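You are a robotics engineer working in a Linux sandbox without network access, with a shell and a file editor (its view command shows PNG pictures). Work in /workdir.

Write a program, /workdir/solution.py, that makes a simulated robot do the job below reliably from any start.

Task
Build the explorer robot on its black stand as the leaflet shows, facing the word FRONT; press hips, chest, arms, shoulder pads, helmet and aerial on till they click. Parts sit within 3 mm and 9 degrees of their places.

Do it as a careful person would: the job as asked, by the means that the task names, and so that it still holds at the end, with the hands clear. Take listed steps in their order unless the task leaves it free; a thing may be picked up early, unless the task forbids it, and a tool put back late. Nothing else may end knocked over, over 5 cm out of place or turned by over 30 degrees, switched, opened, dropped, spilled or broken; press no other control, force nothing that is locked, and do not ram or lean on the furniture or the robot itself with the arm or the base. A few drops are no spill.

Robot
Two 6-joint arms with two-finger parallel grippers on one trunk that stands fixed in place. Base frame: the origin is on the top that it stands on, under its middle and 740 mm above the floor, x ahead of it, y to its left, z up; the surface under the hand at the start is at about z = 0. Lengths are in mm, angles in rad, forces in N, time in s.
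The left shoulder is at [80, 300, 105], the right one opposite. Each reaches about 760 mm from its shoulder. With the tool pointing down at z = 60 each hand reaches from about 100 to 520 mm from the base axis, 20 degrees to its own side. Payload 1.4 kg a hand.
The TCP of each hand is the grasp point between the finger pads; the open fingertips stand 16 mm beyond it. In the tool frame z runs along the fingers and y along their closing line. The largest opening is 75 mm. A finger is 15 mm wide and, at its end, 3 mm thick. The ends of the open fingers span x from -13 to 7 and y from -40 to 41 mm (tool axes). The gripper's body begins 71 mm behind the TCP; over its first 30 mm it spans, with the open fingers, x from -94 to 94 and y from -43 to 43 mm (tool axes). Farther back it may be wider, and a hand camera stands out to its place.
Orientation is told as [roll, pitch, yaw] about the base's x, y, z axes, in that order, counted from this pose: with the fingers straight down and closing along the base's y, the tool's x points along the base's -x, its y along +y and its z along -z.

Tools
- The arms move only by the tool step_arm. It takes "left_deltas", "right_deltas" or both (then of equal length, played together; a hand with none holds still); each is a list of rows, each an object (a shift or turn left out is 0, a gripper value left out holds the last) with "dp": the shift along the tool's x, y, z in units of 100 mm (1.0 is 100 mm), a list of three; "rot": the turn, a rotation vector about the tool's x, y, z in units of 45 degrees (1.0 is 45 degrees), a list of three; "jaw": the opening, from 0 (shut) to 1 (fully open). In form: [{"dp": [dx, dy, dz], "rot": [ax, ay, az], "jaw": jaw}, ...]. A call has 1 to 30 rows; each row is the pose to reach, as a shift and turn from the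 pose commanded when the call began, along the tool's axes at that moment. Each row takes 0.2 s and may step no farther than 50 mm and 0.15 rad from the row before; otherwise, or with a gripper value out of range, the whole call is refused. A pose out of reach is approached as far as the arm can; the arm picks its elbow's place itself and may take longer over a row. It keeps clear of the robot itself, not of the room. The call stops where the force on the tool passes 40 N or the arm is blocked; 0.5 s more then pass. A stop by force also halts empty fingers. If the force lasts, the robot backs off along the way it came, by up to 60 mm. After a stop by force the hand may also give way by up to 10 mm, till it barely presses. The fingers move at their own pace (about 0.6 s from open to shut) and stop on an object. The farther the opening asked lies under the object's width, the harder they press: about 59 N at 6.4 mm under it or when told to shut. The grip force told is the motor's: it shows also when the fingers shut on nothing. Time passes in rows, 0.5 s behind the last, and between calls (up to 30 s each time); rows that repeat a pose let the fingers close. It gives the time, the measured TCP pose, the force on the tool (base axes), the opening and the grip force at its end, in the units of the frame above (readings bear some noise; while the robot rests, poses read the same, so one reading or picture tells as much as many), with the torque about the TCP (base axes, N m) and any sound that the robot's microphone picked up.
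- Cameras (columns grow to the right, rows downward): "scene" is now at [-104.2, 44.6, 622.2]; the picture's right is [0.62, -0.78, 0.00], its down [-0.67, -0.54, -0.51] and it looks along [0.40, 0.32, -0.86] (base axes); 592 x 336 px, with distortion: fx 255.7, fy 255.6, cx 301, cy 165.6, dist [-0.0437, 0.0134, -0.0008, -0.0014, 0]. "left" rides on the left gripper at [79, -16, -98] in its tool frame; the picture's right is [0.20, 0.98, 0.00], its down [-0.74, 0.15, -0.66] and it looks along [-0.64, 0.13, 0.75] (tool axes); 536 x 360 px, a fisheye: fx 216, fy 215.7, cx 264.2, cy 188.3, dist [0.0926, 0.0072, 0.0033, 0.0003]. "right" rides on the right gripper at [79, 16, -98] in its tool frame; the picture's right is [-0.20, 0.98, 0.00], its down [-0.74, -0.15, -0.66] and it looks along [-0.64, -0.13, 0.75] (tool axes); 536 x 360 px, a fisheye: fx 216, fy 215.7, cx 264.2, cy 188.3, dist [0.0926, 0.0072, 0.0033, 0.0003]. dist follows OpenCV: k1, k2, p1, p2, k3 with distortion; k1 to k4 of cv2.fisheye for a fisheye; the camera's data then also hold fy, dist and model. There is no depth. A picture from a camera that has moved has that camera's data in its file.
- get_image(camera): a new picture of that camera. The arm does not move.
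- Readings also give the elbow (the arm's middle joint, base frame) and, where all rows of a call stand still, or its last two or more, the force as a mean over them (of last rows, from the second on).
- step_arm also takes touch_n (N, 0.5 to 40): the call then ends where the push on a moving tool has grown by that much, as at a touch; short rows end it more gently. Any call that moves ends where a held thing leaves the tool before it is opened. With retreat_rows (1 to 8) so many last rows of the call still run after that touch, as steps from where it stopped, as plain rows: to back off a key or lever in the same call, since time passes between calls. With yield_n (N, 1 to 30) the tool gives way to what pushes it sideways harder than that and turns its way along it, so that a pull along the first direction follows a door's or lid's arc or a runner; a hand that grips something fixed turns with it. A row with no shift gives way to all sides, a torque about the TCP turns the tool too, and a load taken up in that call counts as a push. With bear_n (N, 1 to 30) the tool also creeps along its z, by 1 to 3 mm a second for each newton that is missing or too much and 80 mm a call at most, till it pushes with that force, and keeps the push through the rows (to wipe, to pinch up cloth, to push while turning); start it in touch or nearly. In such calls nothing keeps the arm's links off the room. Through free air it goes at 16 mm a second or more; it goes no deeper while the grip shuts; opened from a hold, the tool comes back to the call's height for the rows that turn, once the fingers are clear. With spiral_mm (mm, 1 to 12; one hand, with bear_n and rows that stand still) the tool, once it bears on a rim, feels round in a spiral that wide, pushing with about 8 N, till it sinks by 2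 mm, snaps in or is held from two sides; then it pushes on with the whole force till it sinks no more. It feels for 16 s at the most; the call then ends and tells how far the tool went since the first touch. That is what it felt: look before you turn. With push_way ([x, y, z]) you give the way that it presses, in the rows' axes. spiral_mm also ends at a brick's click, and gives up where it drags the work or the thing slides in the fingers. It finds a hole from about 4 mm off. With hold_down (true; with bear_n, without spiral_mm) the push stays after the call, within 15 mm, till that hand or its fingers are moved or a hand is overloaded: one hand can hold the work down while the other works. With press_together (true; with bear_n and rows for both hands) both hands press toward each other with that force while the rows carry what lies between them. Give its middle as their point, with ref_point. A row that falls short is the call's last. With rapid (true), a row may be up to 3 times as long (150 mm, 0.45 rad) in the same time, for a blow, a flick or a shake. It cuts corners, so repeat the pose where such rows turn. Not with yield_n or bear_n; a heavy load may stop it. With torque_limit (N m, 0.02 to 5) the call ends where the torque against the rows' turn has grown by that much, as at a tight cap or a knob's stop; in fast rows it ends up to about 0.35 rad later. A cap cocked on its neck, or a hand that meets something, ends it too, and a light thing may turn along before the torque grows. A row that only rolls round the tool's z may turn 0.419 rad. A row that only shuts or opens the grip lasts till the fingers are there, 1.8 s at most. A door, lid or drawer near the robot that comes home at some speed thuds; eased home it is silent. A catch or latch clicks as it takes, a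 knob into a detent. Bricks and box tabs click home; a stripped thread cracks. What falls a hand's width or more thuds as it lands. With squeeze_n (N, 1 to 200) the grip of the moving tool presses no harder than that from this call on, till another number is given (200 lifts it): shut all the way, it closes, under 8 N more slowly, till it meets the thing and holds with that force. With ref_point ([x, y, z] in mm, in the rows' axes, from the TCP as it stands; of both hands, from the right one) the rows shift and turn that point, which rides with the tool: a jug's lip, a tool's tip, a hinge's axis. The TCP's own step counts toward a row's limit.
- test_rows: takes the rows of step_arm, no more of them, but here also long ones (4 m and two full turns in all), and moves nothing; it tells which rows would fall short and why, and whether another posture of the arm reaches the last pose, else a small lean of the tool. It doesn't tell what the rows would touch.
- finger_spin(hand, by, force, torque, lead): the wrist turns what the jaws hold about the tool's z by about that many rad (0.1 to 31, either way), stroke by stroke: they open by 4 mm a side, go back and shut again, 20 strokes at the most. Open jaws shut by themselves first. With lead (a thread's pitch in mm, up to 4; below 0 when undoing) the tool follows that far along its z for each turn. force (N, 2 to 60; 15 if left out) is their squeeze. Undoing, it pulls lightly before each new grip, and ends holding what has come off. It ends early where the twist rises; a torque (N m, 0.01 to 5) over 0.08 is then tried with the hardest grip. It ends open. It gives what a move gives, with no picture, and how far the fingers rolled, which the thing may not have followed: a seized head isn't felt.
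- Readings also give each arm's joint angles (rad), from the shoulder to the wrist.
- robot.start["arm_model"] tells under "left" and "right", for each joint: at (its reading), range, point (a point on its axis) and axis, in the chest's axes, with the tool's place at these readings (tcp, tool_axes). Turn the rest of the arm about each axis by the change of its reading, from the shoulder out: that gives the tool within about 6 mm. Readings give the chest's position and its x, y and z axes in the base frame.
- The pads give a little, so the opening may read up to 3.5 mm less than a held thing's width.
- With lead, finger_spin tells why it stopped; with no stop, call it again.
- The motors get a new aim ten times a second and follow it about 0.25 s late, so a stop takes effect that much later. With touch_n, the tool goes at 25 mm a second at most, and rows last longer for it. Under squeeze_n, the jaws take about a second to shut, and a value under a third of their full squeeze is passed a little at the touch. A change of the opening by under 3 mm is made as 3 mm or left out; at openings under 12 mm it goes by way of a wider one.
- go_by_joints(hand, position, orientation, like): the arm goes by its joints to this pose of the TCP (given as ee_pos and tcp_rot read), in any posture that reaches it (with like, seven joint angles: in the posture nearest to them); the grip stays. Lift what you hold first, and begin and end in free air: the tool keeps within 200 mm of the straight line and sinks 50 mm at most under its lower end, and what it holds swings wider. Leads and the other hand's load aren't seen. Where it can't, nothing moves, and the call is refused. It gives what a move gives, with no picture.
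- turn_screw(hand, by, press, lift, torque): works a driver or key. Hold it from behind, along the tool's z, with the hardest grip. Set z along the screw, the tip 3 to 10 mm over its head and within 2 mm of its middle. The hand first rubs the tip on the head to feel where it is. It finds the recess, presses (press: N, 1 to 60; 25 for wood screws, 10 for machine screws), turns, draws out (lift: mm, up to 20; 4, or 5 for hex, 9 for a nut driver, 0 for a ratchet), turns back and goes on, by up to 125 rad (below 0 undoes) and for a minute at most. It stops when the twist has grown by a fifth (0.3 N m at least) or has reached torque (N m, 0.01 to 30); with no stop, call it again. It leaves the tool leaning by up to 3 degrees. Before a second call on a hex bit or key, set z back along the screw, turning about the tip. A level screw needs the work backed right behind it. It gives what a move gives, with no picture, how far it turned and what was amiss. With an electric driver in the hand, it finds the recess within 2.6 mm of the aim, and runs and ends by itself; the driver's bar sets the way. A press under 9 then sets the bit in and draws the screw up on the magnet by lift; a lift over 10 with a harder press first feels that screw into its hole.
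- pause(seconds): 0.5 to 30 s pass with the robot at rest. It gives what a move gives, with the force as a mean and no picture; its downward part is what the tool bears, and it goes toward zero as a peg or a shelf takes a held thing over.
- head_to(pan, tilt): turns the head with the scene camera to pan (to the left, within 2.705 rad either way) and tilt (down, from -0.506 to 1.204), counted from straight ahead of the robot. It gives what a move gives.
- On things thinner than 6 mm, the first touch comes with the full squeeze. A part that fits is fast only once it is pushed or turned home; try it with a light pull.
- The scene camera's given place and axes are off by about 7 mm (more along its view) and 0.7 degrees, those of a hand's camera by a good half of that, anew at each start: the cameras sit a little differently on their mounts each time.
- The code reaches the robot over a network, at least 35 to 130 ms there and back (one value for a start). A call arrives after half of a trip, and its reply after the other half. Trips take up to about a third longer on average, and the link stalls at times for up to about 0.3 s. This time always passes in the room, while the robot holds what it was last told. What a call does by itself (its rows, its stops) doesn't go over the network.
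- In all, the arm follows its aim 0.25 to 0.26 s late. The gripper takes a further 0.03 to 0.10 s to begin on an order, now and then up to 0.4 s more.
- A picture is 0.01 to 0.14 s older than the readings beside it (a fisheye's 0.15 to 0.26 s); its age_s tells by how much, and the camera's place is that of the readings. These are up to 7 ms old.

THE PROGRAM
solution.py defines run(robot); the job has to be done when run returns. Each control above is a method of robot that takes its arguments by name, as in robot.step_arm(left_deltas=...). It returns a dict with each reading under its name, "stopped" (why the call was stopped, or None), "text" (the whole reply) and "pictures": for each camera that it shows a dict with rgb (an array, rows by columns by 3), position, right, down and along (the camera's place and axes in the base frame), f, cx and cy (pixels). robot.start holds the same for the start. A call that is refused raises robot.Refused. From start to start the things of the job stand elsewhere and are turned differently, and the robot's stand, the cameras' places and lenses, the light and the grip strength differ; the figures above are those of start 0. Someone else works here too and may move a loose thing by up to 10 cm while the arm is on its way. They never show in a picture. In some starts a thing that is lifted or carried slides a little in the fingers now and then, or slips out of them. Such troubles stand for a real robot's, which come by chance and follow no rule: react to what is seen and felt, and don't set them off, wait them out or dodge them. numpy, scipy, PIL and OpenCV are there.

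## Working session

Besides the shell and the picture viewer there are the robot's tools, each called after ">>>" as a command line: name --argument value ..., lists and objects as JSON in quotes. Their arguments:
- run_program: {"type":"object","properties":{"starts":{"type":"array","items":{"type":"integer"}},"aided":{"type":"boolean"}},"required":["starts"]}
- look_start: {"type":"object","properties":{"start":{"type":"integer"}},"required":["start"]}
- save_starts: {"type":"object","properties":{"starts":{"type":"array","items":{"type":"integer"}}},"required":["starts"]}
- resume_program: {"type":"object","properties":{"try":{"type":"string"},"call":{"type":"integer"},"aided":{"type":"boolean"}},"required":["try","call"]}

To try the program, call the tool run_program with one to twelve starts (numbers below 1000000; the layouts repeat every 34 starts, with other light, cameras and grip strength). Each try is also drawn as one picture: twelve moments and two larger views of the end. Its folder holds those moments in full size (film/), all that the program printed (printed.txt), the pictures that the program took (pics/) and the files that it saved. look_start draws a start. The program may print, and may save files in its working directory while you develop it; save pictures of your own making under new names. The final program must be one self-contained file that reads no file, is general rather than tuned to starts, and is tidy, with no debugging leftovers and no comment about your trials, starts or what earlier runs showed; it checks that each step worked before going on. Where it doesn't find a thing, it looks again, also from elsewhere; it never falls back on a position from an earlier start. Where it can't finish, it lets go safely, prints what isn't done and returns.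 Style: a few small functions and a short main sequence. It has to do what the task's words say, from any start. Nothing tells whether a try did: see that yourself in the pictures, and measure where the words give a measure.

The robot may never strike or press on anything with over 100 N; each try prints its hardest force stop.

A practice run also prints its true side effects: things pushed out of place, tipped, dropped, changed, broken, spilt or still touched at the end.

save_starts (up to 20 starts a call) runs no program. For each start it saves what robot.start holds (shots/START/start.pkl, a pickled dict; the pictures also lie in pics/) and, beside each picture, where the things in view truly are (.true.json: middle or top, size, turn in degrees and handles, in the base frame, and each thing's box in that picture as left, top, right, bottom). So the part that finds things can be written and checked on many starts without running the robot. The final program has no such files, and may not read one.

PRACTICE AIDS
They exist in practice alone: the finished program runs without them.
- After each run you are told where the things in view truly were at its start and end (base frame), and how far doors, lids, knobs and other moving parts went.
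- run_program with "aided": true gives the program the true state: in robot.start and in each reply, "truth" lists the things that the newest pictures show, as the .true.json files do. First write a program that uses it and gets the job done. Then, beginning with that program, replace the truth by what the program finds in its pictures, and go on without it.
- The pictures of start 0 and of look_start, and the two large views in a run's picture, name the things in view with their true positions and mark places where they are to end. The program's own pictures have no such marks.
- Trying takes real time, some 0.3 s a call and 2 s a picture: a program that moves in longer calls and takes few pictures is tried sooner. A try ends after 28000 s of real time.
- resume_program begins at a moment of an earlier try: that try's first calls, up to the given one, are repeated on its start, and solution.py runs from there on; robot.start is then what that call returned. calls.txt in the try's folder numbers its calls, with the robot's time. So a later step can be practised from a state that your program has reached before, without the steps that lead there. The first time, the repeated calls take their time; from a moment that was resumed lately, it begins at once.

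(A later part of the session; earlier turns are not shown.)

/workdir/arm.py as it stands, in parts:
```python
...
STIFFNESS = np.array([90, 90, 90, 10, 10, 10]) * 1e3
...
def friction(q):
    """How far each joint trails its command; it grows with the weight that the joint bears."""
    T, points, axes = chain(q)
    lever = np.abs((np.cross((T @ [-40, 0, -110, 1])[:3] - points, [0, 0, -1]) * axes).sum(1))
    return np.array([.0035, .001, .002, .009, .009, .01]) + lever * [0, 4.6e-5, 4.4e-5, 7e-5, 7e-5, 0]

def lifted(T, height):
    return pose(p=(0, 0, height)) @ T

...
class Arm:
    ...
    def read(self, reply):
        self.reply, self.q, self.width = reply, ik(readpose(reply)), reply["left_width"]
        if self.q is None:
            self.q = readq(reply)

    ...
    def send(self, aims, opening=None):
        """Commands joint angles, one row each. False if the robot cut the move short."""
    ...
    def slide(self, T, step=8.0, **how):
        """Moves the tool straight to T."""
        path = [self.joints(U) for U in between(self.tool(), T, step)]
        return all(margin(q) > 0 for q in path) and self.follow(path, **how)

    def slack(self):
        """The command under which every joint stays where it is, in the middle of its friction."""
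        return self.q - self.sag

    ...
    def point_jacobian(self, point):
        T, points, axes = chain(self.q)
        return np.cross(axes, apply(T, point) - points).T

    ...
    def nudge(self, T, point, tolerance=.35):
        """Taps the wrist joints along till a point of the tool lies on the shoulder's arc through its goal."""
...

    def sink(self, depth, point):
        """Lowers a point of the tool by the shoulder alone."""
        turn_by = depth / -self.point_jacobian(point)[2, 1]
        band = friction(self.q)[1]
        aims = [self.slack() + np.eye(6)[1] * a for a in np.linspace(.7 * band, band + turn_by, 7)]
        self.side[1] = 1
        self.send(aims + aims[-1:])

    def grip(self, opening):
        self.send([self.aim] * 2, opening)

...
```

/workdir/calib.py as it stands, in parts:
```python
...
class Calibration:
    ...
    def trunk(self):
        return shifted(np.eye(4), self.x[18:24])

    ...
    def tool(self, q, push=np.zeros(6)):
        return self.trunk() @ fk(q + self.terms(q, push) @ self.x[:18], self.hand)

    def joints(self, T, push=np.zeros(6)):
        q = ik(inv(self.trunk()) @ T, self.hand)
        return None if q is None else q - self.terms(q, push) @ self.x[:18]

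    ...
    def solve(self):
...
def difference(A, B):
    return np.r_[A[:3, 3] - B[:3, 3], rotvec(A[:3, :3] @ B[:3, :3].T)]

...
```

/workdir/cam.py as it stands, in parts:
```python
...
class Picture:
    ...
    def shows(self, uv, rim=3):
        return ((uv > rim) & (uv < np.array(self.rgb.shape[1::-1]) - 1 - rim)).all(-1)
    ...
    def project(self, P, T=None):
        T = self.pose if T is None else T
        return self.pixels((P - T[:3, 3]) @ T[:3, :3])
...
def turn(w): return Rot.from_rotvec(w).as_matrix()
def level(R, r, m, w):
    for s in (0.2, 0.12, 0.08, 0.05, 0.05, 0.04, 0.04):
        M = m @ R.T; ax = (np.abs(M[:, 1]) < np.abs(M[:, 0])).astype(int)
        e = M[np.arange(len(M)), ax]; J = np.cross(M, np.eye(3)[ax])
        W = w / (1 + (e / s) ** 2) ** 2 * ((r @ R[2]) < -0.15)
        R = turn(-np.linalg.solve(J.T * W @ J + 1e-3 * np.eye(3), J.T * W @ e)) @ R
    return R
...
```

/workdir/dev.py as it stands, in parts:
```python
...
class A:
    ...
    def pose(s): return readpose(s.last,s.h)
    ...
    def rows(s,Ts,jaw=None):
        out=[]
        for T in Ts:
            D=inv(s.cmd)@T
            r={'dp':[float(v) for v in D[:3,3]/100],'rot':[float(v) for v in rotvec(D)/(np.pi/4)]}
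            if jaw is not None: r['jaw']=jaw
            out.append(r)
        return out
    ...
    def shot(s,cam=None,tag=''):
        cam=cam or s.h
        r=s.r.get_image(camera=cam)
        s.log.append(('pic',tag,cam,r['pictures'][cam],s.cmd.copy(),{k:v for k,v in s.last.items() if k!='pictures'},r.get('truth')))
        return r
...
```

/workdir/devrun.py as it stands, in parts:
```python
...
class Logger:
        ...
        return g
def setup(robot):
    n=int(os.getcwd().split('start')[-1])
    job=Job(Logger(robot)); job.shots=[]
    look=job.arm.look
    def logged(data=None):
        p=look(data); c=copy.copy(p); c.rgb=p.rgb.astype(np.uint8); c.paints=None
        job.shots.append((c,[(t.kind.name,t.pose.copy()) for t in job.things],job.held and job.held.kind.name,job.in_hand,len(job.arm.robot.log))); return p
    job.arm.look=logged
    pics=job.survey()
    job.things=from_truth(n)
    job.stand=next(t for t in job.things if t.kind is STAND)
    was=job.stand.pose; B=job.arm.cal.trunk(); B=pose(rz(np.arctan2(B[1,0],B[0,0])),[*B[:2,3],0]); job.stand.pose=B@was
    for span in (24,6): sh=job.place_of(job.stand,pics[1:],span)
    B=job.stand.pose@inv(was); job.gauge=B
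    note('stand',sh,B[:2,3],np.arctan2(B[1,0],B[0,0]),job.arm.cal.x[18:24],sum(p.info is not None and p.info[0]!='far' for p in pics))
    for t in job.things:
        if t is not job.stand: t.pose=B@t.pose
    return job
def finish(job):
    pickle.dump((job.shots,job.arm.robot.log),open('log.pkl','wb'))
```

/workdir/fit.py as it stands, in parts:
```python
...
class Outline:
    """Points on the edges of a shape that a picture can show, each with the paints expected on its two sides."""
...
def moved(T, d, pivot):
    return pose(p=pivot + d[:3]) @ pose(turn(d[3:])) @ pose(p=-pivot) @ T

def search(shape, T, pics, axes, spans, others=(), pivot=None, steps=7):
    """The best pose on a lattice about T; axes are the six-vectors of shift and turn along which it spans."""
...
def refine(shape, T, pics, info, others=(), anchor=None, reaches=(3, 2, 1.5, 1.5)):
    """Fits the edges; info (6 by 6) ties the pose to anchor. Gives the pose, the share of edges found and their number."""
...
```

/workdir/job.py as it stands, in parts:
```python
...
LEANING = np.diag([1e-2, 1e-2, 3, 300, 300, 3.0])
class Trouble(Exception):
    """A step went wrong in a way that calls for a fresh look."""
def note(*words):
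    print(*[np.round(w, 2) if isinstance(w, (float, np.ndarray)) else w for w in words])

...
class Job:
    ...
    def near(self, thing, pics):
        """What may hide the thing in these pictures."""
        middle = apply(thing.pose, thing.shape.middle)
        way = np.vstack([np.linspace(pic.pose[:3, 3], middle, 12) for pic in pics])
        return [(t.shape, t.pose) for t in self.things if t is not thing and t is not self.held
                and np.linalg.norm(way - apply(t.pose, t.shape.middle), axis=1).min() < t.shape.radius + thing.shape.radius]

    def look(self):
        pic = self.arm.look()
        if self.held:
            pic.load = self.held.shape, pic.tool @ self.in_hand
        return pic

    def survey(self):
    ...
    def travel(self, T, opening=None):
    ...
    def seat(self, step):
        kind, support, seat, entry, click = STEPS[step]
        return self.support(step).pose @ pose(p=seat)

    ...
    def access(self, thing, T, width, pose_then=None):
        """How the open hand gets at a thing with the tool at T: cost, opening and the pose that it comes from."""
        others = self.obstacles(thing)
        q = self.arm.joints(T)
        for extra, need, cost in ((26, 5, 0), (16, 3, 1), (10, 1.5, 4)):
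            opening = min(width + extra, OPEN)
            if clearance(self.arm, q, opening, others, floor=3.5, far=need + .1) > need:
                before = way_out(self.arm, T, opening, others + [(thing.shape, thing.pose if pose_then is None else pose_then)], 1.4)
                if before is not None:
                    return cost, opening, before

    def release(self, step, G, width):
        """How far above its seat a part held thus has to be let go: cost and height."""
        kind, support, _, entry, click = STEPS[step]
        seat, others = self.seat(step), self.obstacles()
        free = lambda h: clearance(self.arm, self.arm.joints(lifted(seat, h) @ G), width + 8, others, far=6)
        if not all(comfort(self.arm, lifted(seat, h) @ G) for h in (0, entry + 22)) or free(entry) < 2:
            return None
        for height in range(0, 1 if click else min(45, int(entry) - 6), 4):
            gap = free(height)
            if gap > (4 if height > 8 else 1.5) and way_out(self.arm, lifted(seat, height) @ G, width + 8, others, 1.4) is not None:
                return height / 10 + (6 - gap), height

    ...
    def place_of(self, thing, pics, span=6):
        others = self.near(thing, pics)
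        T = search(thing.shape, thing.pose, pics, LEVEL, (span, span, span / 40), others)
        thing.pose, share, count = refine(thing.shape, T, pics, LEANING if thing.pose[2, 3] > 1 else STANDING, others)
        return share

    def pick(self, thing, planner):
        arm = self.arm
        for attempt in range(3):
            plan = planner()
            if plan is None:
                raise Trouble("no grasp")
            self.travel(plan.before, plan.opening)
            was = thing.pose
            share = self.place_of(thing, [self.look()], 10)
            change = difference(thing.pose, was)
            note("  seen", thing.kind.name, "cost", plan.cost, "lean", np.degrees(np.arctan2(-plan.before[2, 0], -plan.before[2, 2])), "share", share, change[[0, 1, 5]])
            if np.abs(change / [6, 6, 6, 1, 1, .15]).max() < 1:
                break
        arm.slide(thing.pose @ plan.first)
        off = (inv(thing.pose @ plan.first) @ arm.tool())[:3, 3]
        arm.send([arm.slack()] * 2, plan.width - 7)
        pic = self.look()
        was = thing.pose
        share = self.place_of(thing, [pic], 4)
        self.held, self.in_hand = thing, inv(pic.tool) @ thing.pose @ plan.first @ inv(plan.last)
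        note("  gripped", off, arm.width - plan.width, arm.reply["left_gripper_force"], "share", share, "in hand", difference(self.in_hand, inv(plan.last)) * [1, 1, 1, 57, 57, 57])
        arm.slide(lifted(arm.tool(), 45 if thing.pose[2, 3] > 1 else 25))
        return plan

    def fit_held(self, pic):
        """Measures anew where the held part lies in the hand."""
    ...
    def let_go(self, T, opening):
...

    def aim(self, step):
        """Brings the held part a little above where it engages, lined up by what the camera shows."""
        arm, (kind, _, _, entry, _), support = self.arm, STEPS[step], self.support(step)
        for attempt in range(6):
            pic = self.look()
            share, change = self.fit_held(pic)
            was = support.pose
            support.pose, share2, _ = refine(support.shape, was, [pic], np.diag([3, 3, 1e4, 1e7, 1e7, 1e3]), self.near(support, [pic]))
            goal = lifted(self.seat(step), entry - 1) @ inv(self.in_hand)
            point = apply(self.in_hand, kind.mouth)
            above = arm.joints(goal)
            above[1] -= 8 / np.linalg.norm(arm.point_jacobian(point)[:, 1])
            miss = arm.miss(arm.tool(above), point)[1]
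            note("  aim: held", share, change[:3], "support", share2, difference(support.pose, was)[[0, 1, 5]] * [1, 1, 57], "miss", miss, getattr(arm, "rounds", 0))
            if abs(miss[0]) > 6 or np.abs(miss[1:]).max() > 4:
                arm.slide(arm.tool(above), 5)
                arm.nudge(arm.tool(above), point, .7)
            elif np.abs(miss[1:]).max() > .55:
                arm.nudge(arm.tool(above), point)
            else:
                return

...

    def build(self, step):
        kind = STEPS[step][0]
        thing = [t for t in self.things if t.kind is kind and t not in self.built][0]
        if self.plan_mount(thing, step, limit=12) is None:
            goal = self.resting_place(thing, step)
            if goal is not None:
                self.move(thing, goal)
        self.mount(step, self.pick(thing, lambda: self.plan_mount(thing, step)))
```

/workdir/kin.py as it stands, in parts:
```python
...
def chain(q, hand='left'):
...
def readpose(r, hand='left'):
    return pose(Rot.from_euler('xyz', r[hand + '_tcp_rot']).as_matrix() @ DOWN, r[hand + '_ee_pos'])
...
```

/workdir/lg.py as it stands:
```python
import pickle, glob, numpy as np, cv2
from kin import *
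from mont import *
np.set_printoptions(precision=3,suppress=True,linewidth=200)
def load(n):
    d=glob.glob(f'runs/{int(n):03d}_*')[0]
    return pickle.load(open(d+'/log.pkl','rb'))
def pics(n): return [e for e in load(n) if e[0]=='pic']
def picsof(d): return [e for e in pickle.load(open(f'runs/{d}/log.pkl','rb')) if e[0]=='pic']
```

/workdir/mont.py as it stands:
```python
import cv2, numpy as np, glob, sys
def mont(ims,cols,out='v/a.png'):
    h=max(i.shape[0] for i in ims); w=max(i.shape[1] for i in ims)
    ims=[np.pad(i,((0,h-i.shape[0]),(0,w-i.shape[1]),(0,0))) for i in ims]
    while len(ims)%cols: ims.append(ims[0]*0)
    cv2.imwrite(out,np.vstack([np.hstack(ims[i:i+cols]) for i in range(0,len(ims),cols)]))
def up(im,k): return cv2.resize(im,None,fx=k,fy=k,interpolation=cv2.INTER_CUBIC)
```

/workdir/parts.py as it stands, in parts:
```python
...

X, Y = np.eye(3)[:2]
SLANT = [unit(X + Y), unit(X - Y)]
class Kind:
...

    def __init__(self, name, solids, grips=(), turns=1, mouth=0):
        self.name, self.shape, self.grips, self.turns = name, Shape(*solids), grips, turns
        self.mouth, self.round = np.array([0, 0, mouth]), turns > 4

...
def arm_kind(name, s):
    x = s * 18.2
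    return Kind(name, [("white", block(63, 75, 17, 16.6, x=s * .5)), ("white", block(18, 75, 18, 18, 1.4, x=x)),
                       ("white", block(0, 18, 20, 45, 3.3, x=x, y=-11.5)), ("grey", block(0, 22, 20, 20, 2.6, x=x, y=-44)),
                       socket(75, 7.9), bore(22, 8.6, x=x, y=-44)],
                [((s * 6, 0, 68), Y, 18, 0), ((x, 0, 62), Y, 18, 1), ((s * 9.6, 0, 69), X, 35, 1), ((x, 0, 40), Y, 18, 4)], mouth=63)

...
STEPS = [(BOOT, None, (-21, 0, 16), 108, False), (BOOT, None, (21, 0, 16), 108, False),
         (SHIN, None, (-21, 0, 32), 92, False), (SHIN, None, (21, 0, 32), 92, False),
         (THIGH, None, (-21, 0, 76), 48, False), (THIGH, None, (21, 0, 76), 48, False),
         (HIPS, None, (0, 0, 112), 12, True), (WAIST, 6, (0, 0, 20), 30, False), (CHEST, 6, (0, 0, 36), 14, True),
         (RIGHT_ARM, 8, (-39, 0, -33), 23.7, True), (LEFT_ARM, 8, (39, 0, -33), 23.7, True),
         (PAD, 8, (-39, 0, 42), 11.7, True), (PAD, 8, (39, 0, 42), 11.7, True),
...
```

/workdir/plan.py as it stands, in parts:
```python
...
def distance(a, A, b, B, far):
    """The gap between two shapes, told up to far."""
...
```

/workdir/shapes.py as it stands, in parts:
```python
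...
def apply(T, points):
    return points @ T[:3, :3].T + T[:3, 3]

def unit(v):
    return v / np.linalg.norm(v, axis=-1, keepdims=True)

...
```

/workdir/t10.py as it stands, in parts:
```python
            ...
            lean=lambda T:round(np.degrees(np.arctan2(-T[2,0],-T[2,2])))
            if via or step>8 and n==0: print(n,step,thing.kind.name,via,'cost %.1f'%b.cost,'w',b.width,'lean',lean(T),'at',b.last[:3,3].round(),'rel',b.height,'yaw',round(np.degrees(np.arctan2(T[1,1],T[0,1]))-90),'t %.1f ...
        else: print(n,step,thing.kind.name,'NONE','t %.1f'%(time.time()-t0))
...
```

```bash
cd /workdir; cut -c1-130 runs/016_start3/printed.txt | sed 's/  */ /g; s/aim: held \([0-9.]*\) \[[^]]*\] support \([0-9.]*\)/A \1 \2/' | grep -A12 "^9 right" | tail -10
cat > show.py <<'E'
from devrun import *
from look import virt
from mont import *
import glob
ALL={k.name:k for k in globals().values() if isinstance(k,Kind)}
def loadrun(n,s=''):
    return pickle.load(open(glob.glob(f'/workdir/runs/{int(n):03d}_start{s}*')[0]+'/log.pkl','rb'))[:2]
def overlay(shot,k=2):
    p,things,held,in_hand,idx=shot[:5]
    im=up(p.rgb[:,:,::-1].copy(),k); p=copy.copy(p); p.rgb=p.rgb.astype(np.float32)
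    L=[(ALL[n].shape,T) for n,T in things if n!=held and n in ALL]
    if held: L.append((ALL[held].shape,p.tool@in_hand))
    p.blockers=p.blockers[:1]
    for s,T in L:
        if np.linalg.norm(T[:3,3]-p.pose[:3,3])>330 or not p.shows(p.project(apply(T,s.middle)),-40): continue
        for u in Outline(s,T,p,[o for o in L if o[1] is not T],3).uv: cv2.circle(im,(int((u[0]+.5)*k*8-4),int((u[1]+.5)*k*8-4)),6,(0,255,255),-1,cv2.LINE_AA,3)
    return im
if __name__=='__main__':
    shots,log=loadrun(*sys.argv[1].split(':'))
    ims=[overlay(shots[int(i)])[80:640,236:836] for i in sys.argv[2:]]
    print(len(shots)); mont(ims,min(3,len(ims)))
E
python show.py 16 -29 -27 -2
python - <<'E'
import sys; sys.path.insert(0,'/workdir')
from show import *
shots,log=loadrun(16)
for s in shots[-29:-20]: print(s[4],ik(readpose([l for l in log[:s[4]] if 'left_ee_pos' in l[2]][-1][2])))
E
```

```text
 A 0.25 0.32 [-0.71 0.4 -0.33] miss [9.4 7.23 0.1 ] 6
 A 0.25 0.28 [ 0.04 0.1 -0. ] miss [-2.82 0.68 -2.22] 9
 A 0.24 0.26 [ 0.24 -0.18 -0.19] miss [-3.35 0.46 -3.27] 9
 A 0.22 0.28 [ 0.28 0.58 -0.06] miss [-3.91 -0.02 -4.64] 9
 A 0.25 0.28 [-0.35 -0.96 0.04] miss [-5.03 0.73 -1.82] 9
 A 0.25 0.25 [0.06 0.45 0.16] miss [-4.99 0.91 -1.94] 9
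 engaged [-3.34 -2.6 -0.85] [-2.8 0.4 2.3]
 A 0.22 0.33 [-0.12 -0.23 -0.14] miss [ 6.09 4.21 -3.68] 9
 A 0.25 0.26 [0.02 0.2 0.19] miss [-4.53 0.87 -2.26] 9
 A 0.24 0.25 [-0.04 0.18 -0. ] miss [-5.21 0.55 -3.26] 9
95
253 [-0.484  0.69   1.183  0.772  1.945  0.66 ]
256 [0.129 0.348 1.063 1.303 1.987 0.808]
268 [0.118 0.294 1.196 1.205 1.97  0.797]
279 [0.101 0.292 1.198 1.202 1.942 0.795]
290 [0.084 0.294 1.196 1.204 1.906 0.796]
302 [0.116 0.288 1.214 1.186 1.963 0.787]
313 [0.113 0.29  1.21  1.19  1.955 0.788]
325 [0.096 0.292 1.217 1.184 1.927 0.788]
327 [0.096 0.314 1.126 1.25  1.926 0.781]
```

View /workdir/v/a.png

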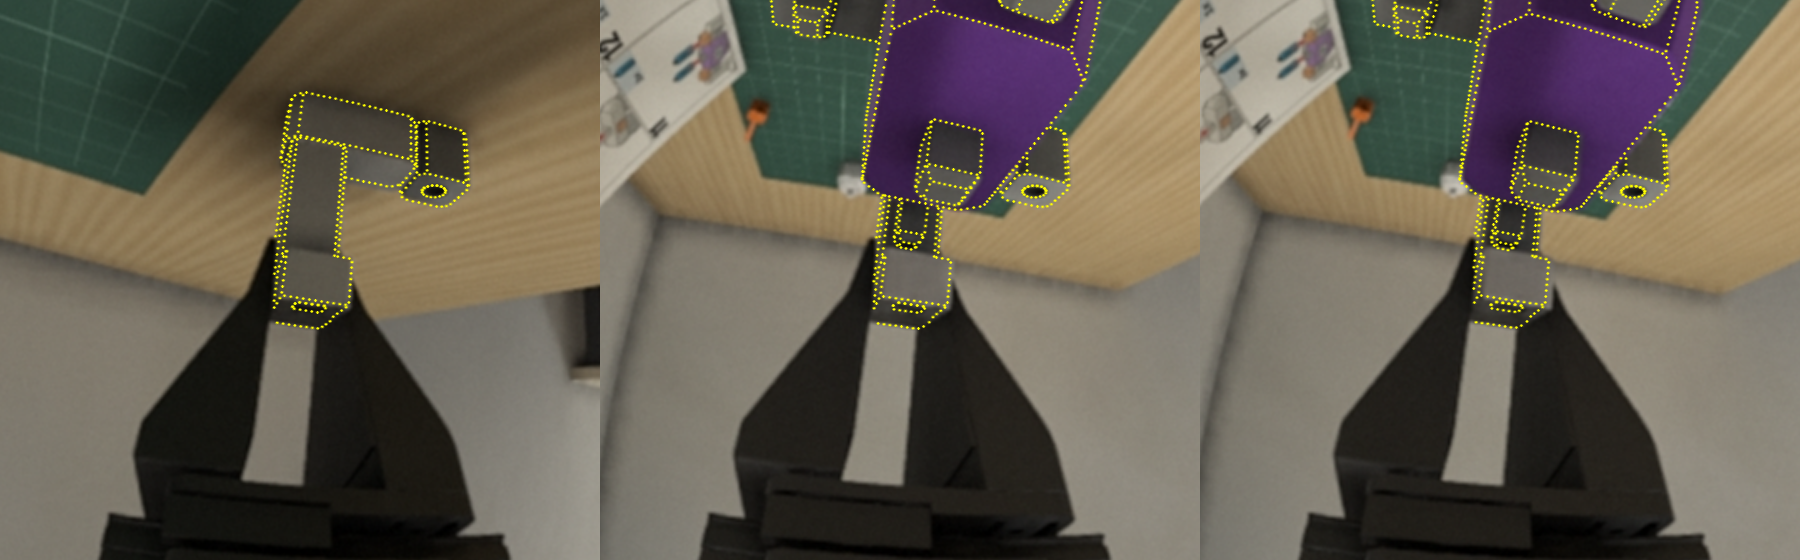

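```bash
cd /workdir; cat > t15.py <<'E'
from show import *
def cmds(log):
    cmd=None; rows=[]
    for i,(n,kw,r) in enumerate(log):
        if n=='go_by_joints': cmd=pose(Rot.from_euler('xyz',kw['orientation']).as_matrix()@DOWN,kw['position'])
        if n=='step_arm' and 'left_deltas' in kw:
            Ts=[cmd@pose(turn(np.array(d['rot'])*np.pi/4),np.array(d['dp'])*100) for d in kw['left_deltas']]; cmd=Ts[-1]
            rows.append((i,[ik(T) for T in Ts],ik(readpose(r)),r))
    return rows
if __name__=='__main__':
    shots,log=loadrun(sys.argv[1]); rows=cmds(log)
    np.set_printoptions(precision=0,suppress=True,linewidth=200); prev=None
    for i,aims,q,r in rows:
        if int(sys.argv[2])<=i<int(sys.argv[3]): print(i,len(aims),'first',(aims[0]-prev)*1000,'moved',(q-prev)*1000,'lag',(aims[-1]-q)*1000,r['left_wrist_force'])
        prev=q
E
python t15.py 16 250 275
```

```text
250 7 first [-10.  36.  14. -33. -13. -18.] moved [ -32.   67.   10. -105.  -19.  -39.] lag [ -2.  28.  -2. -10.  -7.  -8.] [-0.2, -0.4, 1.0]
251 2 first [-0. -0. -5.  2.  0. -0.] moved [ 1. -1.  1. -1.  2.  0.] lag [-1.  1. -6.  3. -2. -0.] [-0.3, -1.0, 0.2]
253 6 first [ -3.   2. -43.  39.  -9.  -9.] moved [ -0.   1. -83.  91.  -4.  -1.] lag [ -1. -11. -32.  22.  -3.  -4.] [-0.9, -1.2, -1.2]
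254 20 first [ -1. -44. -68.  50.  -9. -18.] moved [ 614. -344.  -36.  440.   46.  148.] lag [  5. -20.   1.  24.  14.   3.] [1.9, -0.3, 0.7]
256 5 first [  4. -39.  56. -43.  11. -14.] moved [  0. -54. 132. -94.   8. -11.] lag [  5. -23.  10.  -9.   2. -11.] [2.8, 0.2, 1.1]
257 3 first [  0.   0.  -5.   2. -37.   0.] moved [-1.  0.  2. -2.  0.  1.] lag [ 1. -0. -7.  4. -0. -1.] [0.2, 0.2, -0.7]
258 3 first [  0.   0.  -5.   2. -46.   0.] moved [-1.  0. -2.  1.  0.  0.] lag [ 1. -0. -3.  1. -0. -0.] [0.1, 0.4, -0.8]
259 3 first [  0.  -0.  -5.   2. -53.   0.] moved [-1. -1.  2. -2. -3. -2.] lag [ 1.  1. -7.  4.  3.  2.] [0.3, 0.7, -1.9]
260 3 first [  0.   0.  -5.   2. -59.   0.] moved [-1.  1. -1.  1. -2.  1.] lag [ 1. -1. -4.  1.  2. -1.] [0.1, 0.1, -0.7]
261 3 first [  0.   0.  -5.   2. -60.   0.] moved [-2. -1.  2. -2. -4. -1.] lag [ 2.  1. -7.  4.  4.  1.] [-0.6, 0.1, -2.0]
262 3 first [  0.  -0.  -5.   2. -60.   0.] moved [-2. -0.  0. -0. -6.  0.] lag [ 2.  0. -5.  2.  6. -0.] [0.7, -0.4, 0.6]
263 3 first [  0.   0.  -5.  26. -60.   0.] moved [-1.  1. -2.  2. -1.  1.] lag [ 1. -1. -3.  0.  1. -1.] [0.5, -0.2, -0.6]
264 3 first [  0.  -0.  -5.  27. -60.   0.] moved [-1. -1.  1. -1. -4. -0.] lag [ 1.  1. -6.  3.  4.  0.] [0.4, -0.5, -0.5]
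265 3 first [  0.   0.  -5.  30. -60.   0.] moved [-0. -0.  0. -0. -3. -0.] lag [ 0.  0. -5.  2.  3.  0.] [0.7, 0.3, -0.3]
266 3 first [  0.   0.  -5.  33. -60.   0.] moved [-1.  0. -1.  1. -3.  1.] lag [ 1. -0. -4.  1.  3. -1.] [0.4, -0.1, -0.7]
268 3 first [  0.   0.  -5.  26. -43.   0.] moved [-2. -0.  2. -2. -1. -2.] lag [ 2.  0. -7.  4.  1.  2.] [0.2, 0.3, -1.0]
269 3 first [  0.  -0.  -5.  29. -54.   0.] moved [-1. -1.  1. -1. -2.  1.] lag [ 1.  1. -6.  3.  2. -1.] [-1.2, -0.4, -1.2]
270 3 first [  0.   0.  -5.  32. -59.   0.] moved [-2.  0. -1. -0. -3. -1.] lag [ 2. -0. -4.  2.  3.  1.] [0.6, 0.6, 0.8]
271 3 first [  0.  -0.  -5.  35. -60.   0.] moved [-3.  0. -0.  2. -5.  2.] lag [ 3. -0. -5.  0.  5. -2.] [0.4, -0.1, -0.9]
272 3 first [  0.  -0.  -5.  33. -60.   0.] moved [-3. -0.  0. -0. -7. -0.] lag [ 3.  0. -5.  2.  7.  0.] [0.2, 0.6, -1.4]
273 3 first [  0.  -0.  -5.   2. -60.   0.] moved [-1.  0. -0. -0. -0. -1.] lag [ 1. -0. -5.  2.  0.  1.] [-0.6, -0.4, -0.9]
274 3 first [  0.  -0.  -5.  36. -60.   0.] moved [-2.  1. -2.  1. -1.  0.] lag [ 2. -1. -3.  1.  1. -0.] [-0.2, -0.4, -1.2]
```

```bash
cd /workdir
python - <<'E'
s=open('job.py').read()
old=s[s.index("    def aim(self"):s.index("    def build(")]
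s=s.replace(old,'''    def level(self, step):
        """Where the held part's mouth is, from its place on the figure."""
        mouth = self.held.kind.mouth
        return apply(inv(self.seat(step)) @ self.arm.tool() @ self.in_hand, mouth) - mouth

    def sight(self, step):
        """Measures the held part and the part that takes it in one picture."""
        support, pic = self.support(step), self.look()
        share, change = self.fit_held(pic)
        was = support.pose
        support.pose, share2, _ = refine(support.shape, was, [pic], np.diag([3, 3, 1e4, 1e7, 1e7, 1e3]), self.near(support, [pic]))
        note("  sight: held", share, change[:3], "support", share2, difference(support.pose, was)[[0, 1, 5]] * [1, 1, 57], "at", self.level(step) - [0, 0, STEPS[step][3]])

    def engage(self, step, error):
        """Lines the held part up over its place and lowers it till it has found its way."""
        arm, (kind, _, _, entry, _), support = self.arm, STEPS[step], self.support(step)
        tool_at = lambda height: lifted(self.seat(step) @ pose(p=kind.shy + error), entry + height) @ inv(self.in_hand)
        point = lambda: apply(self.in_hand, kind.mouth)
        self.sight(step)
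        q = arm.joints(tool_at(-1))
        q[1] -= 11 / np.linalg.norm(arm.point_jacobian(point())[:, 1])
        above = arm.tool(q)
        if distance(kind.shape, above @ self.in_hand, support.shape, support.pose, 2) < .8:
            above = tool_at(10)
        arm.slide(above, 5)
        arm.nudge(above, point(), .8)
        if self.level(step)[2] > entry + 4.5:
            arm.sink(self.level(step)[2] - entry - 3, point())
        for attempt in range(3):
            self.sight(step)
            miss = arm.miss(tool_at(-1), point())[1]
            note("    miss", miss, arm.rounds)
            if np.abs(miss[1:]).max() < .55:
                break
            arm.nudge(tool_at(-1), point())
        arm.sink(self.level(step)[2] - entry + 7, point())
        note("  engaged", self.level(step) - [0, 0, entry], np.array(arm.reply["left_wrist_force"]))
        return self.level(step)[2] < entry - 3.5 and arm.reply["left_wrist_force"][2] < 3.5

    def mount(self, step, plan):
        arm, thing = self.arm, self.held
        kind, _, _, entry, click = STEPS[step]
        self.travel(lifted(self.seat(step), entry + 20) @ inv(self.in_hand))
        for error in np.array([(0, 0, 0), (0, 0, 0), (1.2, -1.2, 0), (-1.2, 1.2, 0), (1.2, 1.2, 0), (-1.2, -1.2, 0)]):
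            if self.engage(step, error):
                break
            arm.slide(lifted(arm.tool(), 18), 5)
        else:
            raise Trouble("it does not engage")
        arm.heard = []
        for height in np.linspace(entry - 7, plan.height, int((entry - plan.height) / 40) + 2)[1:]:
            arm.slide(lifted(self.seat(step), height) @ inv(self.in_hand), 6)
            note("  down", self.level(step), np.array(arm.reply["left_wrist_force"]))
        if click:
            self.press(step)
        self.built.append(thing)
        self.let_go(self.seat(step), plan.width + 8)
        pic = self.look()
        U, share, _ = refine(thing.shape, search(thing.shape, thing.pose, [pic], np.eye(6)[[2]], [12], self.near(thing, [pic]), steps=12), [pic], np.diag([3, 3, .1, 1e4, 1e4, 30]), self.near(thing, [pic]))
        note("  mounted", share, difference(U, thing.pose) * [1, 1, 1, 57, 57, 57])
        thing.pose = thing.pose @ pose(rz(difference(U, thing.pose)[5]))

    def press(self, step):
        arm = self.arm
        base, point = arm.aim.copy(), apply(self.in_hand, STEPS[step][0].mouth)
        for force in (12, 19, 26, 32, 38, 44):
            if any(arm.heard):
                break
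            arm.send([base + arm.point_jacobian(point).T @ [0, 0, -force] / STIFFNESS] * 2)
        note("  press", force, self.level(step), np.array(arm.reply["left_wrist_force"]), arm.heard)
        arm.send([base] * 2)

''')
open('job.py','w').write(s)
s=open('parts.py').read()
s=s.replace("mouth=0):","mouth=0, shy=0):").replace("self.mouth, self.round = np.array([0, 0, mouth]), turns > 4","self.mouth, self.shy, self.round = np.array([0, 0, mouth]), X * shy, turns > 4").replace("mouth=63)","mouth=63, shy=s * .6)").replace("X, Y = np.eye(3)[:2]","X, Y, Z = np.eye(3)")
open('parts.py','w').write(s)
s=open('devrun.py').read()
old=s[s.index("def setup("):s.index("    pics=job.survey()")]
s=s.replace(old,'''ALL={k.name:k for k in list(globals().values()) if isinstance(k,Kind)}
class Pk(pickle.Pickler):
    def persistent_id(s,o):
        if isinstance(o,Kind): return ('k',o.name)
        if isinstance(o,Shape):
            for k in ALL.values():
                if k.shape is o: return ('s',k.name)
        if isinstance(o,Logger): return ('r',0)
class Un(pickle.Unpickler):
    def persistent_load(s,i): return s.robot if i[0]=='r' else ALL[i[1]] if i[0]=='k' else ALL[i[1]].shape
SHOTS=[]; CUR={}
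_look=Arm.look
def logged(self,data=None):
    job=CUR['job']; p=_look(self,data); c=copy.copy(p); c.rgb=p.rgb.astype(np.uint8); c.paints=None
    SHOTS.append((c,[(t.kind.name,t.pose.copy()) for t in job.things],job.held and job.held.kind.name,job.in_hand,len(job.arm.robot.log))); return p
Arm.look=logged
def save_state(job,step):
    Pk(open(f'state{step}.pkl','wb')).dump(job); print('%d %s (call %d)'%(step,STEPS[step][0].name,len(job.arm.robot.log)+CUR.get('base',0)))
def resume(robot,run,step,base):
    import glob
    u=Un(open(glob.glob(f'/workdir/runs/{run:03d}_*')[0]+f'/state{step}.pkl','rb')); u.robot=Logger(robot); job=CUR['job']=u.load(); CUR['base']=base; return job
def setup(robot):
    n=int(os.getcwd().split('start')[-1])
    job=CUR['job']=Job(Logger(robot))
''').replace("pickle.dump((job.shots,","pickle.dump((SHOTS,")
open('devrun.py','w').write(s)
E
sed -i '/^ALL=/d' show.py
cat > solution.py <<'E'
import sys; sys.path.insert(0,'/workdir')
from devrun import *
def run(robot):
    job=setup(robot)
    try:
        for step in range(20):
            save_state(job,step)
            job.build(step)
    except Exception: traceback.print_exc(file=sys.stdout)
    finish(job)
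    print(' '*1500)
E
cat > pr.sh <<'E'
#!/bin/bash
# compact print of a run's log: pr.sh RUN [from-regex]
f=$(ls -d /workdir/runs/$(printf %03d $1)_start${3}*|head -1)/printed.txt
sed -n "/${2:-.}/,\$p" $f | sed 's/  */ /g; s/\[ /[/g; s/ \]/]/g; s/sight: held \([0-9.]*\) \[[^]]*\] support \([0-9.]*\)/S \1 \2/; s/\(\.[0-9]\)[0-9]\([] ]\)/\1\2/g' | cut -c1-170
E
chmod +x pr.sh
```

```text
(no output)
```

>>> run_program --starts '[3]' --aided true

```text
start 3: the program ran to its end; ended at 117 s after 79 calls; force stops 0; side effects: none; picture: runs/017_start3/film.png
truly, at the start (base frame, mm): purple boot middle [315.0, 414.0, 8.0], turned -123.0 degrees; white shin middle [501.0, 350.0, 22.0], turned -133.0 degrees; grey thigh middle [584.0, 315.0, 18.0], turned -144.0 degrees; purple boot middle [328.0, 298.0, 8.0], turned -127.0 degrees; white shin middle [313.0, 153.0, 22.0], turned -172.0 degrees; grey thigh middle [436.0, 143.0, 18.0], turned -149.0 degrees; black waist middle [416.0, 439.0, 8.0], turned -177.0 degrees; blue air tank middle [392.0, 72.0, 23.0], turned -145.0 degrees; blue air tank middle [330.0, -13.0, 23.0], turned -157.0 degrees; grey backpack middle [269.0, 72.0, 11.0], turned -126.0 degrees; flag middle [236.0, -78.0, 47.0], turned -135.0 degrees; yellow lantern middle [202.0, -21.0, 33.0], turned -135.0 degrees; white hip block middle [571.0, 490.0, 25.0], turned -127.0 degrees; purple chest middle [646.0, 375.0, 29.0], turned -131.0 degrees; white arm middle [482.0, 573.0, 38.0], turned -111.0 degrees; white arm middle [77.0, 161.0, 38.0], turned -126.0 degrees
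truly, at the end (base frame, mm): purple boot middle [440.0, 268.0, 24.0], turned -134.0 degrees; white shin middle [501.0, 350.0, 22.0], turned -133.0 degrees; grey thigh middle [584.0, 315.0, 18.0], turned -144.0 degrees; purple boot middle [348.0, 304.0, 8.0], turned -144.0 degrees; white shin middle [313.0, 153.0, 22.0], turned -172.0 degrees; grey thigh middle [436.0, 143.0, 18.0], turned -149.0 degrees; black waist middle [416.0, 439.0, 8.0], turned -177.0 degrees; blue air tank middle [392.0, 72.0, 23.0], turned -145.0 degrees; blue air tank middle [330.0, -13.0, 23.0], turned -157.0 degrees; grey backpack middle [269.0, 72.0, 11.0], turned -126.0 degrees; flag middle [236.0, -78.0, 47.0], turned -135.0 degrees; yellow lantern middle [202.0, -21.0, 33.0], turned -135.0 degrees; white hip block middle [571.0, 490.0, 25.0], turned -127.0 degrees; purple chest middle [646.0, 375.0, 29.0], turned -131.0 degrees; white arm middle [482.0, 573.0, 38.0], turned -111.0 degrees; white arm middle [77.0, 161.0, 38.0], turned -126.0 degrees
.6  1. ]
  mounted 0.35 [0.11 0.11 0.03 0.15 0.14 1.07]
1 boot (call 71)
  seen boot cost 7.44 lean 50.0 share 0.34 [-1.12  1.74  0.02]
  gripped [ 0.2   0.96 -1.45] -1.3 50.9 share 0.27 in hand [-1.75  0.31  2.84  0.26 -0.06  0.5 ]
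move cut short: stopped in row 11 (left hand): the held thing left the tool; the commanded pose is now the measured one []
Traceback (most recent call last):
  File "solution.py", line 8, in run
    job.build(step)
    ~~~~~~~~~^^^^^^
  File "/workdir/job.py", line 293, in build
    self.mount(step, self.pick(thing, lambda: self.plan_mount(thing, step)))
    ~~~~~~~~~~^^^^^^^^^^^^^^^^^^^^^^^^^^^^^^^^^^^^^^^^^^^^^^^^^^^^^^^^^^^^^^
  File "/workdir/job.py", line 256, in mount
    self.travel(lifted(self.seat(step), entry + 20) @ inv(self.in_hand))
    ~~~~~~~~~~~^^^^^^^^^^^^^^^^^^^^^^^^^^^^^^^^^^^^^^^^^^^^^^^^^^^^^^^^^
  File "/workdir/job.py", line 65, in travel
    raise Trouble("the arm was stopped on its way")
job.Trouble: the arm was stopped on its way
```

```bash
cd /workdir; ./pr.sh 17 | head -16; tail -8 runs/017_start3/calls.txt; python - <<'E'
import sys; sys.path.insert(0,'/workdir')
from show import *
shots,log=loadrun(17)
for n,kw,r in log[-5:]:
    if 'left_ee_pos' in r: print(n,r['t'],r['left_ee_pos'],r['left_width'],r['left_gripper_force'],r.get('heard'),r['stopped'],len(kw.get('left_deltas',[])))
print(log[-2][2]['text'][:300])
E
```

```text
fingers 0.2 [1.5 -1.6 -1.5]
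stand 0.3 [16.7 -17.7] 0.0 [12.9 -18.7 -0.5 -0. -0.0 0.0] 12
0 boot (call 23)
 seen boot cost 7.4 lean 50.0 share 0.2 [-4.5 2.0 0.0]
 gripped [-0.5 0.4 -0.4] -1.3 51.1 share 0.3 in hand [-1.2 -0.4 2.6 1.3 0.2 1.5]
 S 0.3 0.3 [-1.2 -0.2 -0.0] at [0.2 0.7 19.3]
 S 0.2 0.3 [-0.1 0.2 0.2] at [0.6 0.8 0.8]
 miss [1.1 0.5 1.2] 6
 S 0.2 0.3 [-0.0 0.0 -0.2] at [0.5 -0.0 0.4]
 miss [1.4 -0.2 0.3] 8
 engaged [0.7 -0.2 -3.2] [-3.5 0.7 3.1]
 S 0.3 0.3 [-0.0 -0.1 -0.2] at [-0.2 -0.2 14.2]
 S 0.3 0.3 [-0.0 0.2 0.0] at [0.3 -0.3 3.6]
 miss [4.6 -0.0 -0.0] 1
 engaged [0.0 -0.1 -2.8] [-4.9 0.6 2.7]
 S 0.3 0.3 [-0.0 -0.0 -0.1] at [-0.0 -0.2 14.5]
72 107.4 s step_arm
73 107.4 s get_image
74 109.6 s step_arm
75 111.1 s step_arm
76 111.2 s get_image
77 113.1 s step_arm
78 116.1 s step_arm
79 116.9 s go_by_joints
step_arm 111.1 [327.9, 300.8, 20.5] 26.7 50.9 None None 2
step_arm 113.1 [328.0, 300.6, 46.4] 26.7 51.0 None None 6
step_arm 116.1 [339.4, 299.8, 182.0] 21.3 0.0 thud stopped in row 11 (left hand): the held thing left the tool; the commanded pose is now the measured one 23
go_by_joints 116.9 [339.3, 300.1, 181.9] 21.3 0.1 None None 0
t: 116.1
left_ee_pos: [339.4, 299.8, 182.0]
left_tcp_rot: [0.014, -0.99, -0.585]
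left_wrist_force: [0.0, 0.0, -1.0]
left_ft_torque: [-0.01, 0.01, 0.01]
left_width: 21.3
left_gripper_force: 0.0
left_joint angles: [-0.325, -0.513, 0.0, 2.211, 0.681, 0.862, -0.607]
left_elbow: [-44.2, 264.9, 335.0]
rig
```

```bash
cd /workdir
python - <<'E'
s=open('arm.py').read()
old=s[s.index("    def sink("):s.index("    def grip(")]
s=s.replace(old,'''    def sink(self, depth, point, more=0.0):
        """Lowers a point of the tool by the shoulder alone, and then by more with the wrist drawing it inward."""
        J, band = self.point_jacobian(point), friction(self.q)
        turn_by = depth / -J[2, 1]
        aims = [self.slack() + np.eye(6)[1] * a for a in np.linspace(.7 * band[1], band[1] + turn_by, 5)]
        if more:
            out = self.outward()
            extra = np.linalg.solve(np.array([out, Z]) @ J[:, [1, 3]], [-1.5, -more])
            aims += [aims[-1] + [0, k * extra[0], 0, k * extra[1] + band[3], 0, 0] for k in (.3, .65, 1)]
        self.side[1] = 1
        self.send(aims + aims[-1:] * 2)

    def outward(self):
        """The level direction from the arm's base to its hand."""
        return unit((self.tool()[:3, 3] - apply(self.cal.trunk(), chain(self.q)[1][0])) * [1, 1, 0])

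    def push(self, base, point, force):
        """Commands the arm beyond base by as much as it takes to bear on a point with this force."""
        return self.send([base + self.point_jacobian(point).T @ (force @ self.cal.trunk()[:3, :3]) / STIFFNESS] * 2)

''')
open('arm.py','w').write(s)
s=open('job.py').read()
s=s.replace("tool_at = lambda height: lifted(self.seat(step) @ pose(p=kind.shy + error), entry + height) @ inv(self.in_hand)",
 "tool_at = lambda height: pose(p=(entry + height) * Z - .5 * arm.outward()) @ self.seat(step) @ pose(p=kind.shy + error) @ inv(self.in_hand)")
old=s[s.index("        arm.slide(above, 5)"):s.index("    def mount(")]
s=s.replace(old,'''        arm.slide(above, 5)
        h0 = self.level(step)[2] - entry
        arm.nudge(above, point(), .8)
        h1 = self.level(step)[2] - entry
        if self.level(step)[2] > entry + 6:
            arm.sink(self.level(step)[2] - entry - 4, point())
        for attempt in range(3):
            self.sight(step)
            miss = arm.miss(tool_at(-1), point())[1]
            note("    miss", miss, arm.rounds, h0, h1)
            if np.abs(miss[1:]).max() < .55:
                break
            arm.nudge(tool_at(-1), point())
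        arm.sink(self.level(step)[2] - entry + 3, point(), 4)
        note("  engaged", self.level(step) - [0, 0, entry], np.array(arm.reply["left_wrist_force"]))
        if self.level(step)[2] > entry - 4 or arm.reply["left_wrist_force"][2] > 3:
            base, out = arm.slack(), arm.outward()
            for sideways in (-out, np.cross(Z, out), out, -np.cross(Z, out), 0 * out):
                arm.push(base, point(), 2 * sideways - 5 * Z)
                if self.level(step)[2] < entry - 7:
                    break
            arm.send([arm.slack()] * 2)
            note("  coaxed", sideways, self.level(step) - [0, 0, entry], np.array(arm.reply["left_wrist_force"]))
        return self.level(step)[2] < entry - 4

''')
s=s.replace("arm.slide(lifted(self.seat(step), height) @ inv(self.in_hand), 6)","arm.slide(pose(p=height * Z - .8 * arm.outward()) @ self.seat(step) @ inv(self.in_hand), 6)")
s=s.replace("arm.send([base + arm.point_jacobian(point).T @ [0, 0, -force] / STIFFNESS] * 2)","arm.push(base, point, -force * Z)")
s=s.replace("min(45, int(entry) - 6)","min(53, int(entry) - 6)").replace("return height / 10 + (6 - gap), height","return height / 15 + (6 - gap), height")
s=s.replace("                    return cost, opening, before","                    return cost + max(0, 55 - (T @ LENS)[2, 3]) / 10, opening, before")
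s=s.replace('''        was = thing.pose
        share = self.place_of(thing, [pic], 4)
''','''        was, y = thing.pose, unit(pic.tool[:3, 1] * [1, 1, 0])
        info, ahead = LEANING.copy() if was[2, 3] > 1 else STANDING.copy(), np.cross(y, Z)
        info[:3, :3] += 8 * np.outer(ahead, ahead)
        thing.pose = moved(was, np.r_[y * ((pic.tool[:3, 3] - (was @ plan.first)[:3, 3]) @ y), 0, 0, 0], was[:3, 3])
        thing.pose, share, _ = refine(thing.shape, thing.pose, [pic], info, self.near(thing, [pic]))
        note("  closing moved it ahead", (thing.pose - was)[:3, 3] @ ahead, pic.info and pic.info[0])
''')
open('job.py','w').write(s)
E
sed -i 's/if via or step>8 and n==0/if via or n==0/' t10.py; python t10.py 0 | head -8
```

```text
0.19 0.17 0.15 0.19 0.15 0.13 0.2 0.29 0.5 0.25 
0 0 boot  cost 6.0 w 28 lean 30 at [ 0. -4. 18.] rel 48 yaw -45 t 1.0
0 1 boot  cost 5.9 w 28 lean 30 at [ 0. -4. 18.] rel 48 yaw -45 t 1.0
0 2 shin  cost 3.8 w 28 lean 30 at [ 0. -2. 18.] rel 32 yaw -45 t 0.7
0 3 shin  cost 3.8 w 28 lean 30 at [ 0. -2. 18.] rel 32 yaw -45 t 0.8
0 4 thigh  cost 1.1 w 26 lean 25 at [ 1.  0. 21.] rel 0 yaw 45 t 0.3
0 5 thigh  cost 0.4 w 26 lean 30 at [ 0. -2. 21.] rel 0 yaw -45 t 0.1
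0 6 hips  cost 1.2 w 31.6 lean 30 at [ 2. -2. 18.] rel 0 yaw 45 t 0.3
```

>>> run_program --starts '[7]' --aided true

```text
start 7: the program ran to its end; ended at 251 s after 179 calls; force stops 0; side effects: fig shin0 is still touched; picture: runs/018_start7/film.png
truly, at the start (base frame, mm): purple boot middle [471.0, 452.0, 8.0], turned -105.0 degrees; white shin middle [383.0, 373.0, 22.0], turned -144.0 degrees; grey thigh middle [580.0, 282.0, 18.0], turned -145.0 degrees; purple boot middle [263.0, 329.0, 8.0], turned -122.0 degrees; white shin middle [348.0, 307.0, 22.0], turned -152.0 degrees; grey thigh middle [378.0, 67.0, 18.0], turned -136.0 degrees; black waist middle [529.0, 302.0, 8.0], turned -140.0 degrees; blue air tank middle [228.0, 108.0, 23.0], turned -162.0 degrees; blue air tank middle [271.0, 27.0, 23.0], turned -109.0 degrees; grey backpack middle [334.0, 153.0, 11.0], turned -129.0 degrees; flag middle [236.0, -78.0, 47.0], turned -135.0 degrees; yellow lantern middle [202.0, -21.0, 33.0], turned -135.0 degrees; white hip block middle [554.0, 487.0, 25.0], turned -156.0 degrees; purple chest middle [639.0, 363.0, 29.0], turned -137.0 degrees; white arm middle [488.0, 551.0, 38.0], turned -169.0 degrees; white arm middle [155.0, 90.0, 38.0], turned -156.0 degrees
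truly, at the end (base frame, mm): purple boot middle [465.0, 455.0, 8.0], turned -109.0 degrees; white shin middle [445.0, 249.0, 165.0], turned -141.0 degrees; grey thigh middle [580.0, 282.0, 18.0], turned -145.0 degrees; purple boot middle [376.0, 111.0, 14.0], turned -74.0 degrees; white shin middle [348.0, 307.0, 22.0], turned -152.0 degrees; grey thigh middle [378.0, 67.0, 18.0], turned -136.0 degrees; black waist middle [529.0, 302.0, 8.0], turned -140.0 degrees; blue air tank middle [228.0, 108.0, 23.0], turned -162.0 degrees; blue air tank middle [271.0, 27.0, 23.0], turned -109.0 degrees; grey backpack middle [334.0, 153.0, 11.0], turned -129.0 degrees; flag middle [236.0, -78.0, 47.0], turned -135.0 degrees; yellow lantern middle [202.0, -21.0, 33.0], turned -135.0 degrees; white hip block middle [554.0, 487.0, 25.0], turned -156.0 degrees; purple chest middle [639.0, 363.0, 29.0], turned -137.0 degrees; white arm middle [488.0, 551.0, 38.0], turned -169.0 degrees; white arm middle [155.0, 90.0, 38.0], turned -156.0 degrees
ht: held 0.14 [ 0.   -0.09  0.02] support 0.1 [-0.26 -0.15 -0.2 ] at [1.87 0.4  5.38]
    miss [ 6.38  0.22 -0.08] 2 8.22 8.17
  engaged [ 1.25  0.41 -3.21] [-1.   0.7  1.6]
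  coaxed [ 0. -0.  0.] [ 1.21  0.28 -2.7 ] [-0.5  0.3  0.6]
  sight: held 0.15 [ 0.08  0.36 -0.02] support 0.1 [-0.16 -0.06 -0.66] at [ 1.32  0.7  14.51]
  sight: held 0.14 [ 0.17 -0.04  0.14] support 0.09 [-0.3  -0.04 -0.05] at [-0.84 -1.99  4.05]
    miss [ 5.06  0.27 -0.3 ] 2 7.89 7.07
  engaged [-1.47 -2.24 -3.44] [-0.5  0.1  1.5]
  coaxed [ 0. -0.  0.] [-1.39 -2.54 -2.83] [-1.   0.2  0. ]
Traceback (most recent call last):
  File "solution.py", line 8, in run
    job.build(step)
    ~~~~~~~~~^^^^^^
  File "/workdir/job.py", line 307, in build
    self.mount(step, self.pick(thing, lambda: self.plan_mount(thing, step)))
    ~~~~~~~~~~^^^^^^^^^^^^^^^^^^^^^^^^^^^^^^^^^^^^^^^^^^^^^^^^^^^^^^^^^^^^^^
  File "/workdir/job.py", line 276, in mount
    raise Trouble("it does not engage")
job.Trouble: it does not engage
```

```bash
cd /workdir; ./pr.sh 18 | head -30; python show.py 18 2 12 13 14 15 16
```

```text
fingers 0.1 [3.8 -5.3 -9.3]
stand 0.1 [-6.1 17.6] -0.0 [8.5 -0.1 -1.1 -0. -0.0 0.0] 1
0 boot (call 23)
 seen boot cost 5.9 lean 30.0 share 0.1 [-5.9 12.9 0.3]
 seen boot cost 5.9 lean 30.0 share 0.1 [1.3 -12.5 -0.2]
 seen boot cost 5.9 lean 30.0 share 0.1 [6.9 7.7 0.1]
 closing moved it ahead -0.0 far
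 gripped [1.2 -1.0 0.3] -7.1 0.1 share 0.1 in hand [-0.1 0.2 -0.2 -0.3 0.0 -0.3]
 S 0.1 0.1 [0.1 0.0 -0.1] at [-1.3 1.5 18.9]
 S 0.1 0.0 [0.0 0.1 -0.3] at [0.5 -1.3 5.4]
 miss [6.5 -0.1 -0.5] 0 8.9 8.93
 S 0.1 0.0 [0.0 0.0 0.3] at [0.7 -0.9 5.6]
 miss [6.6 0.1 -0.1] 1 8.9 8.93
 engaged [1.9 -2.3 -6.2] [-0.6 -0.2 -0.7]
 down [4.6 -2.8 93.7] [-2.5 1.6 8.6]
 down [3.1 2.0 90.5] [-8.7 1.7 19.5]
 mounted 0.1 [-0.0 -0.0 5.9 0.0 0. -1.3]
1 boot (call 47)
 seen boot cost 5.9 lean 30.0 share 0.2 [-8.8 -1.5 0.0]
 seen boot cost 5.9 lean 30.0 share 0.2 [0.2 0.0 0.]
 closing moved it ahead -0.0 far
 gripped [0.8 1.1 -1.5] -1.4 50.8 share 0.1 in hand [-1.1 -0.5 1.4 0.2 -0.0 0.4]
 S 0.1 0.0 [-0.3 -0.3 -0.3] at [-1.0 -0.6 18.6]
 S 0.1 0.0 [-0.0 -0.1 0.1] at [0.7 -0.6 2.3]
 miss [3.3 -0.0 0.2] 4 8.8 9.12
 engaged [0.4 -0.5 -5.5] [-1.3 -0.4 0.6]
 down [0.4 0.9 101.8] [-3.9 1.8 11.]
 down [-4.3 26.5 99.8] [-7.4 0. 18.3]
 mounted 0.0 [0.0 0.0 -5.5 0. 0. -0.5]
2 shin (call 70)
45
```

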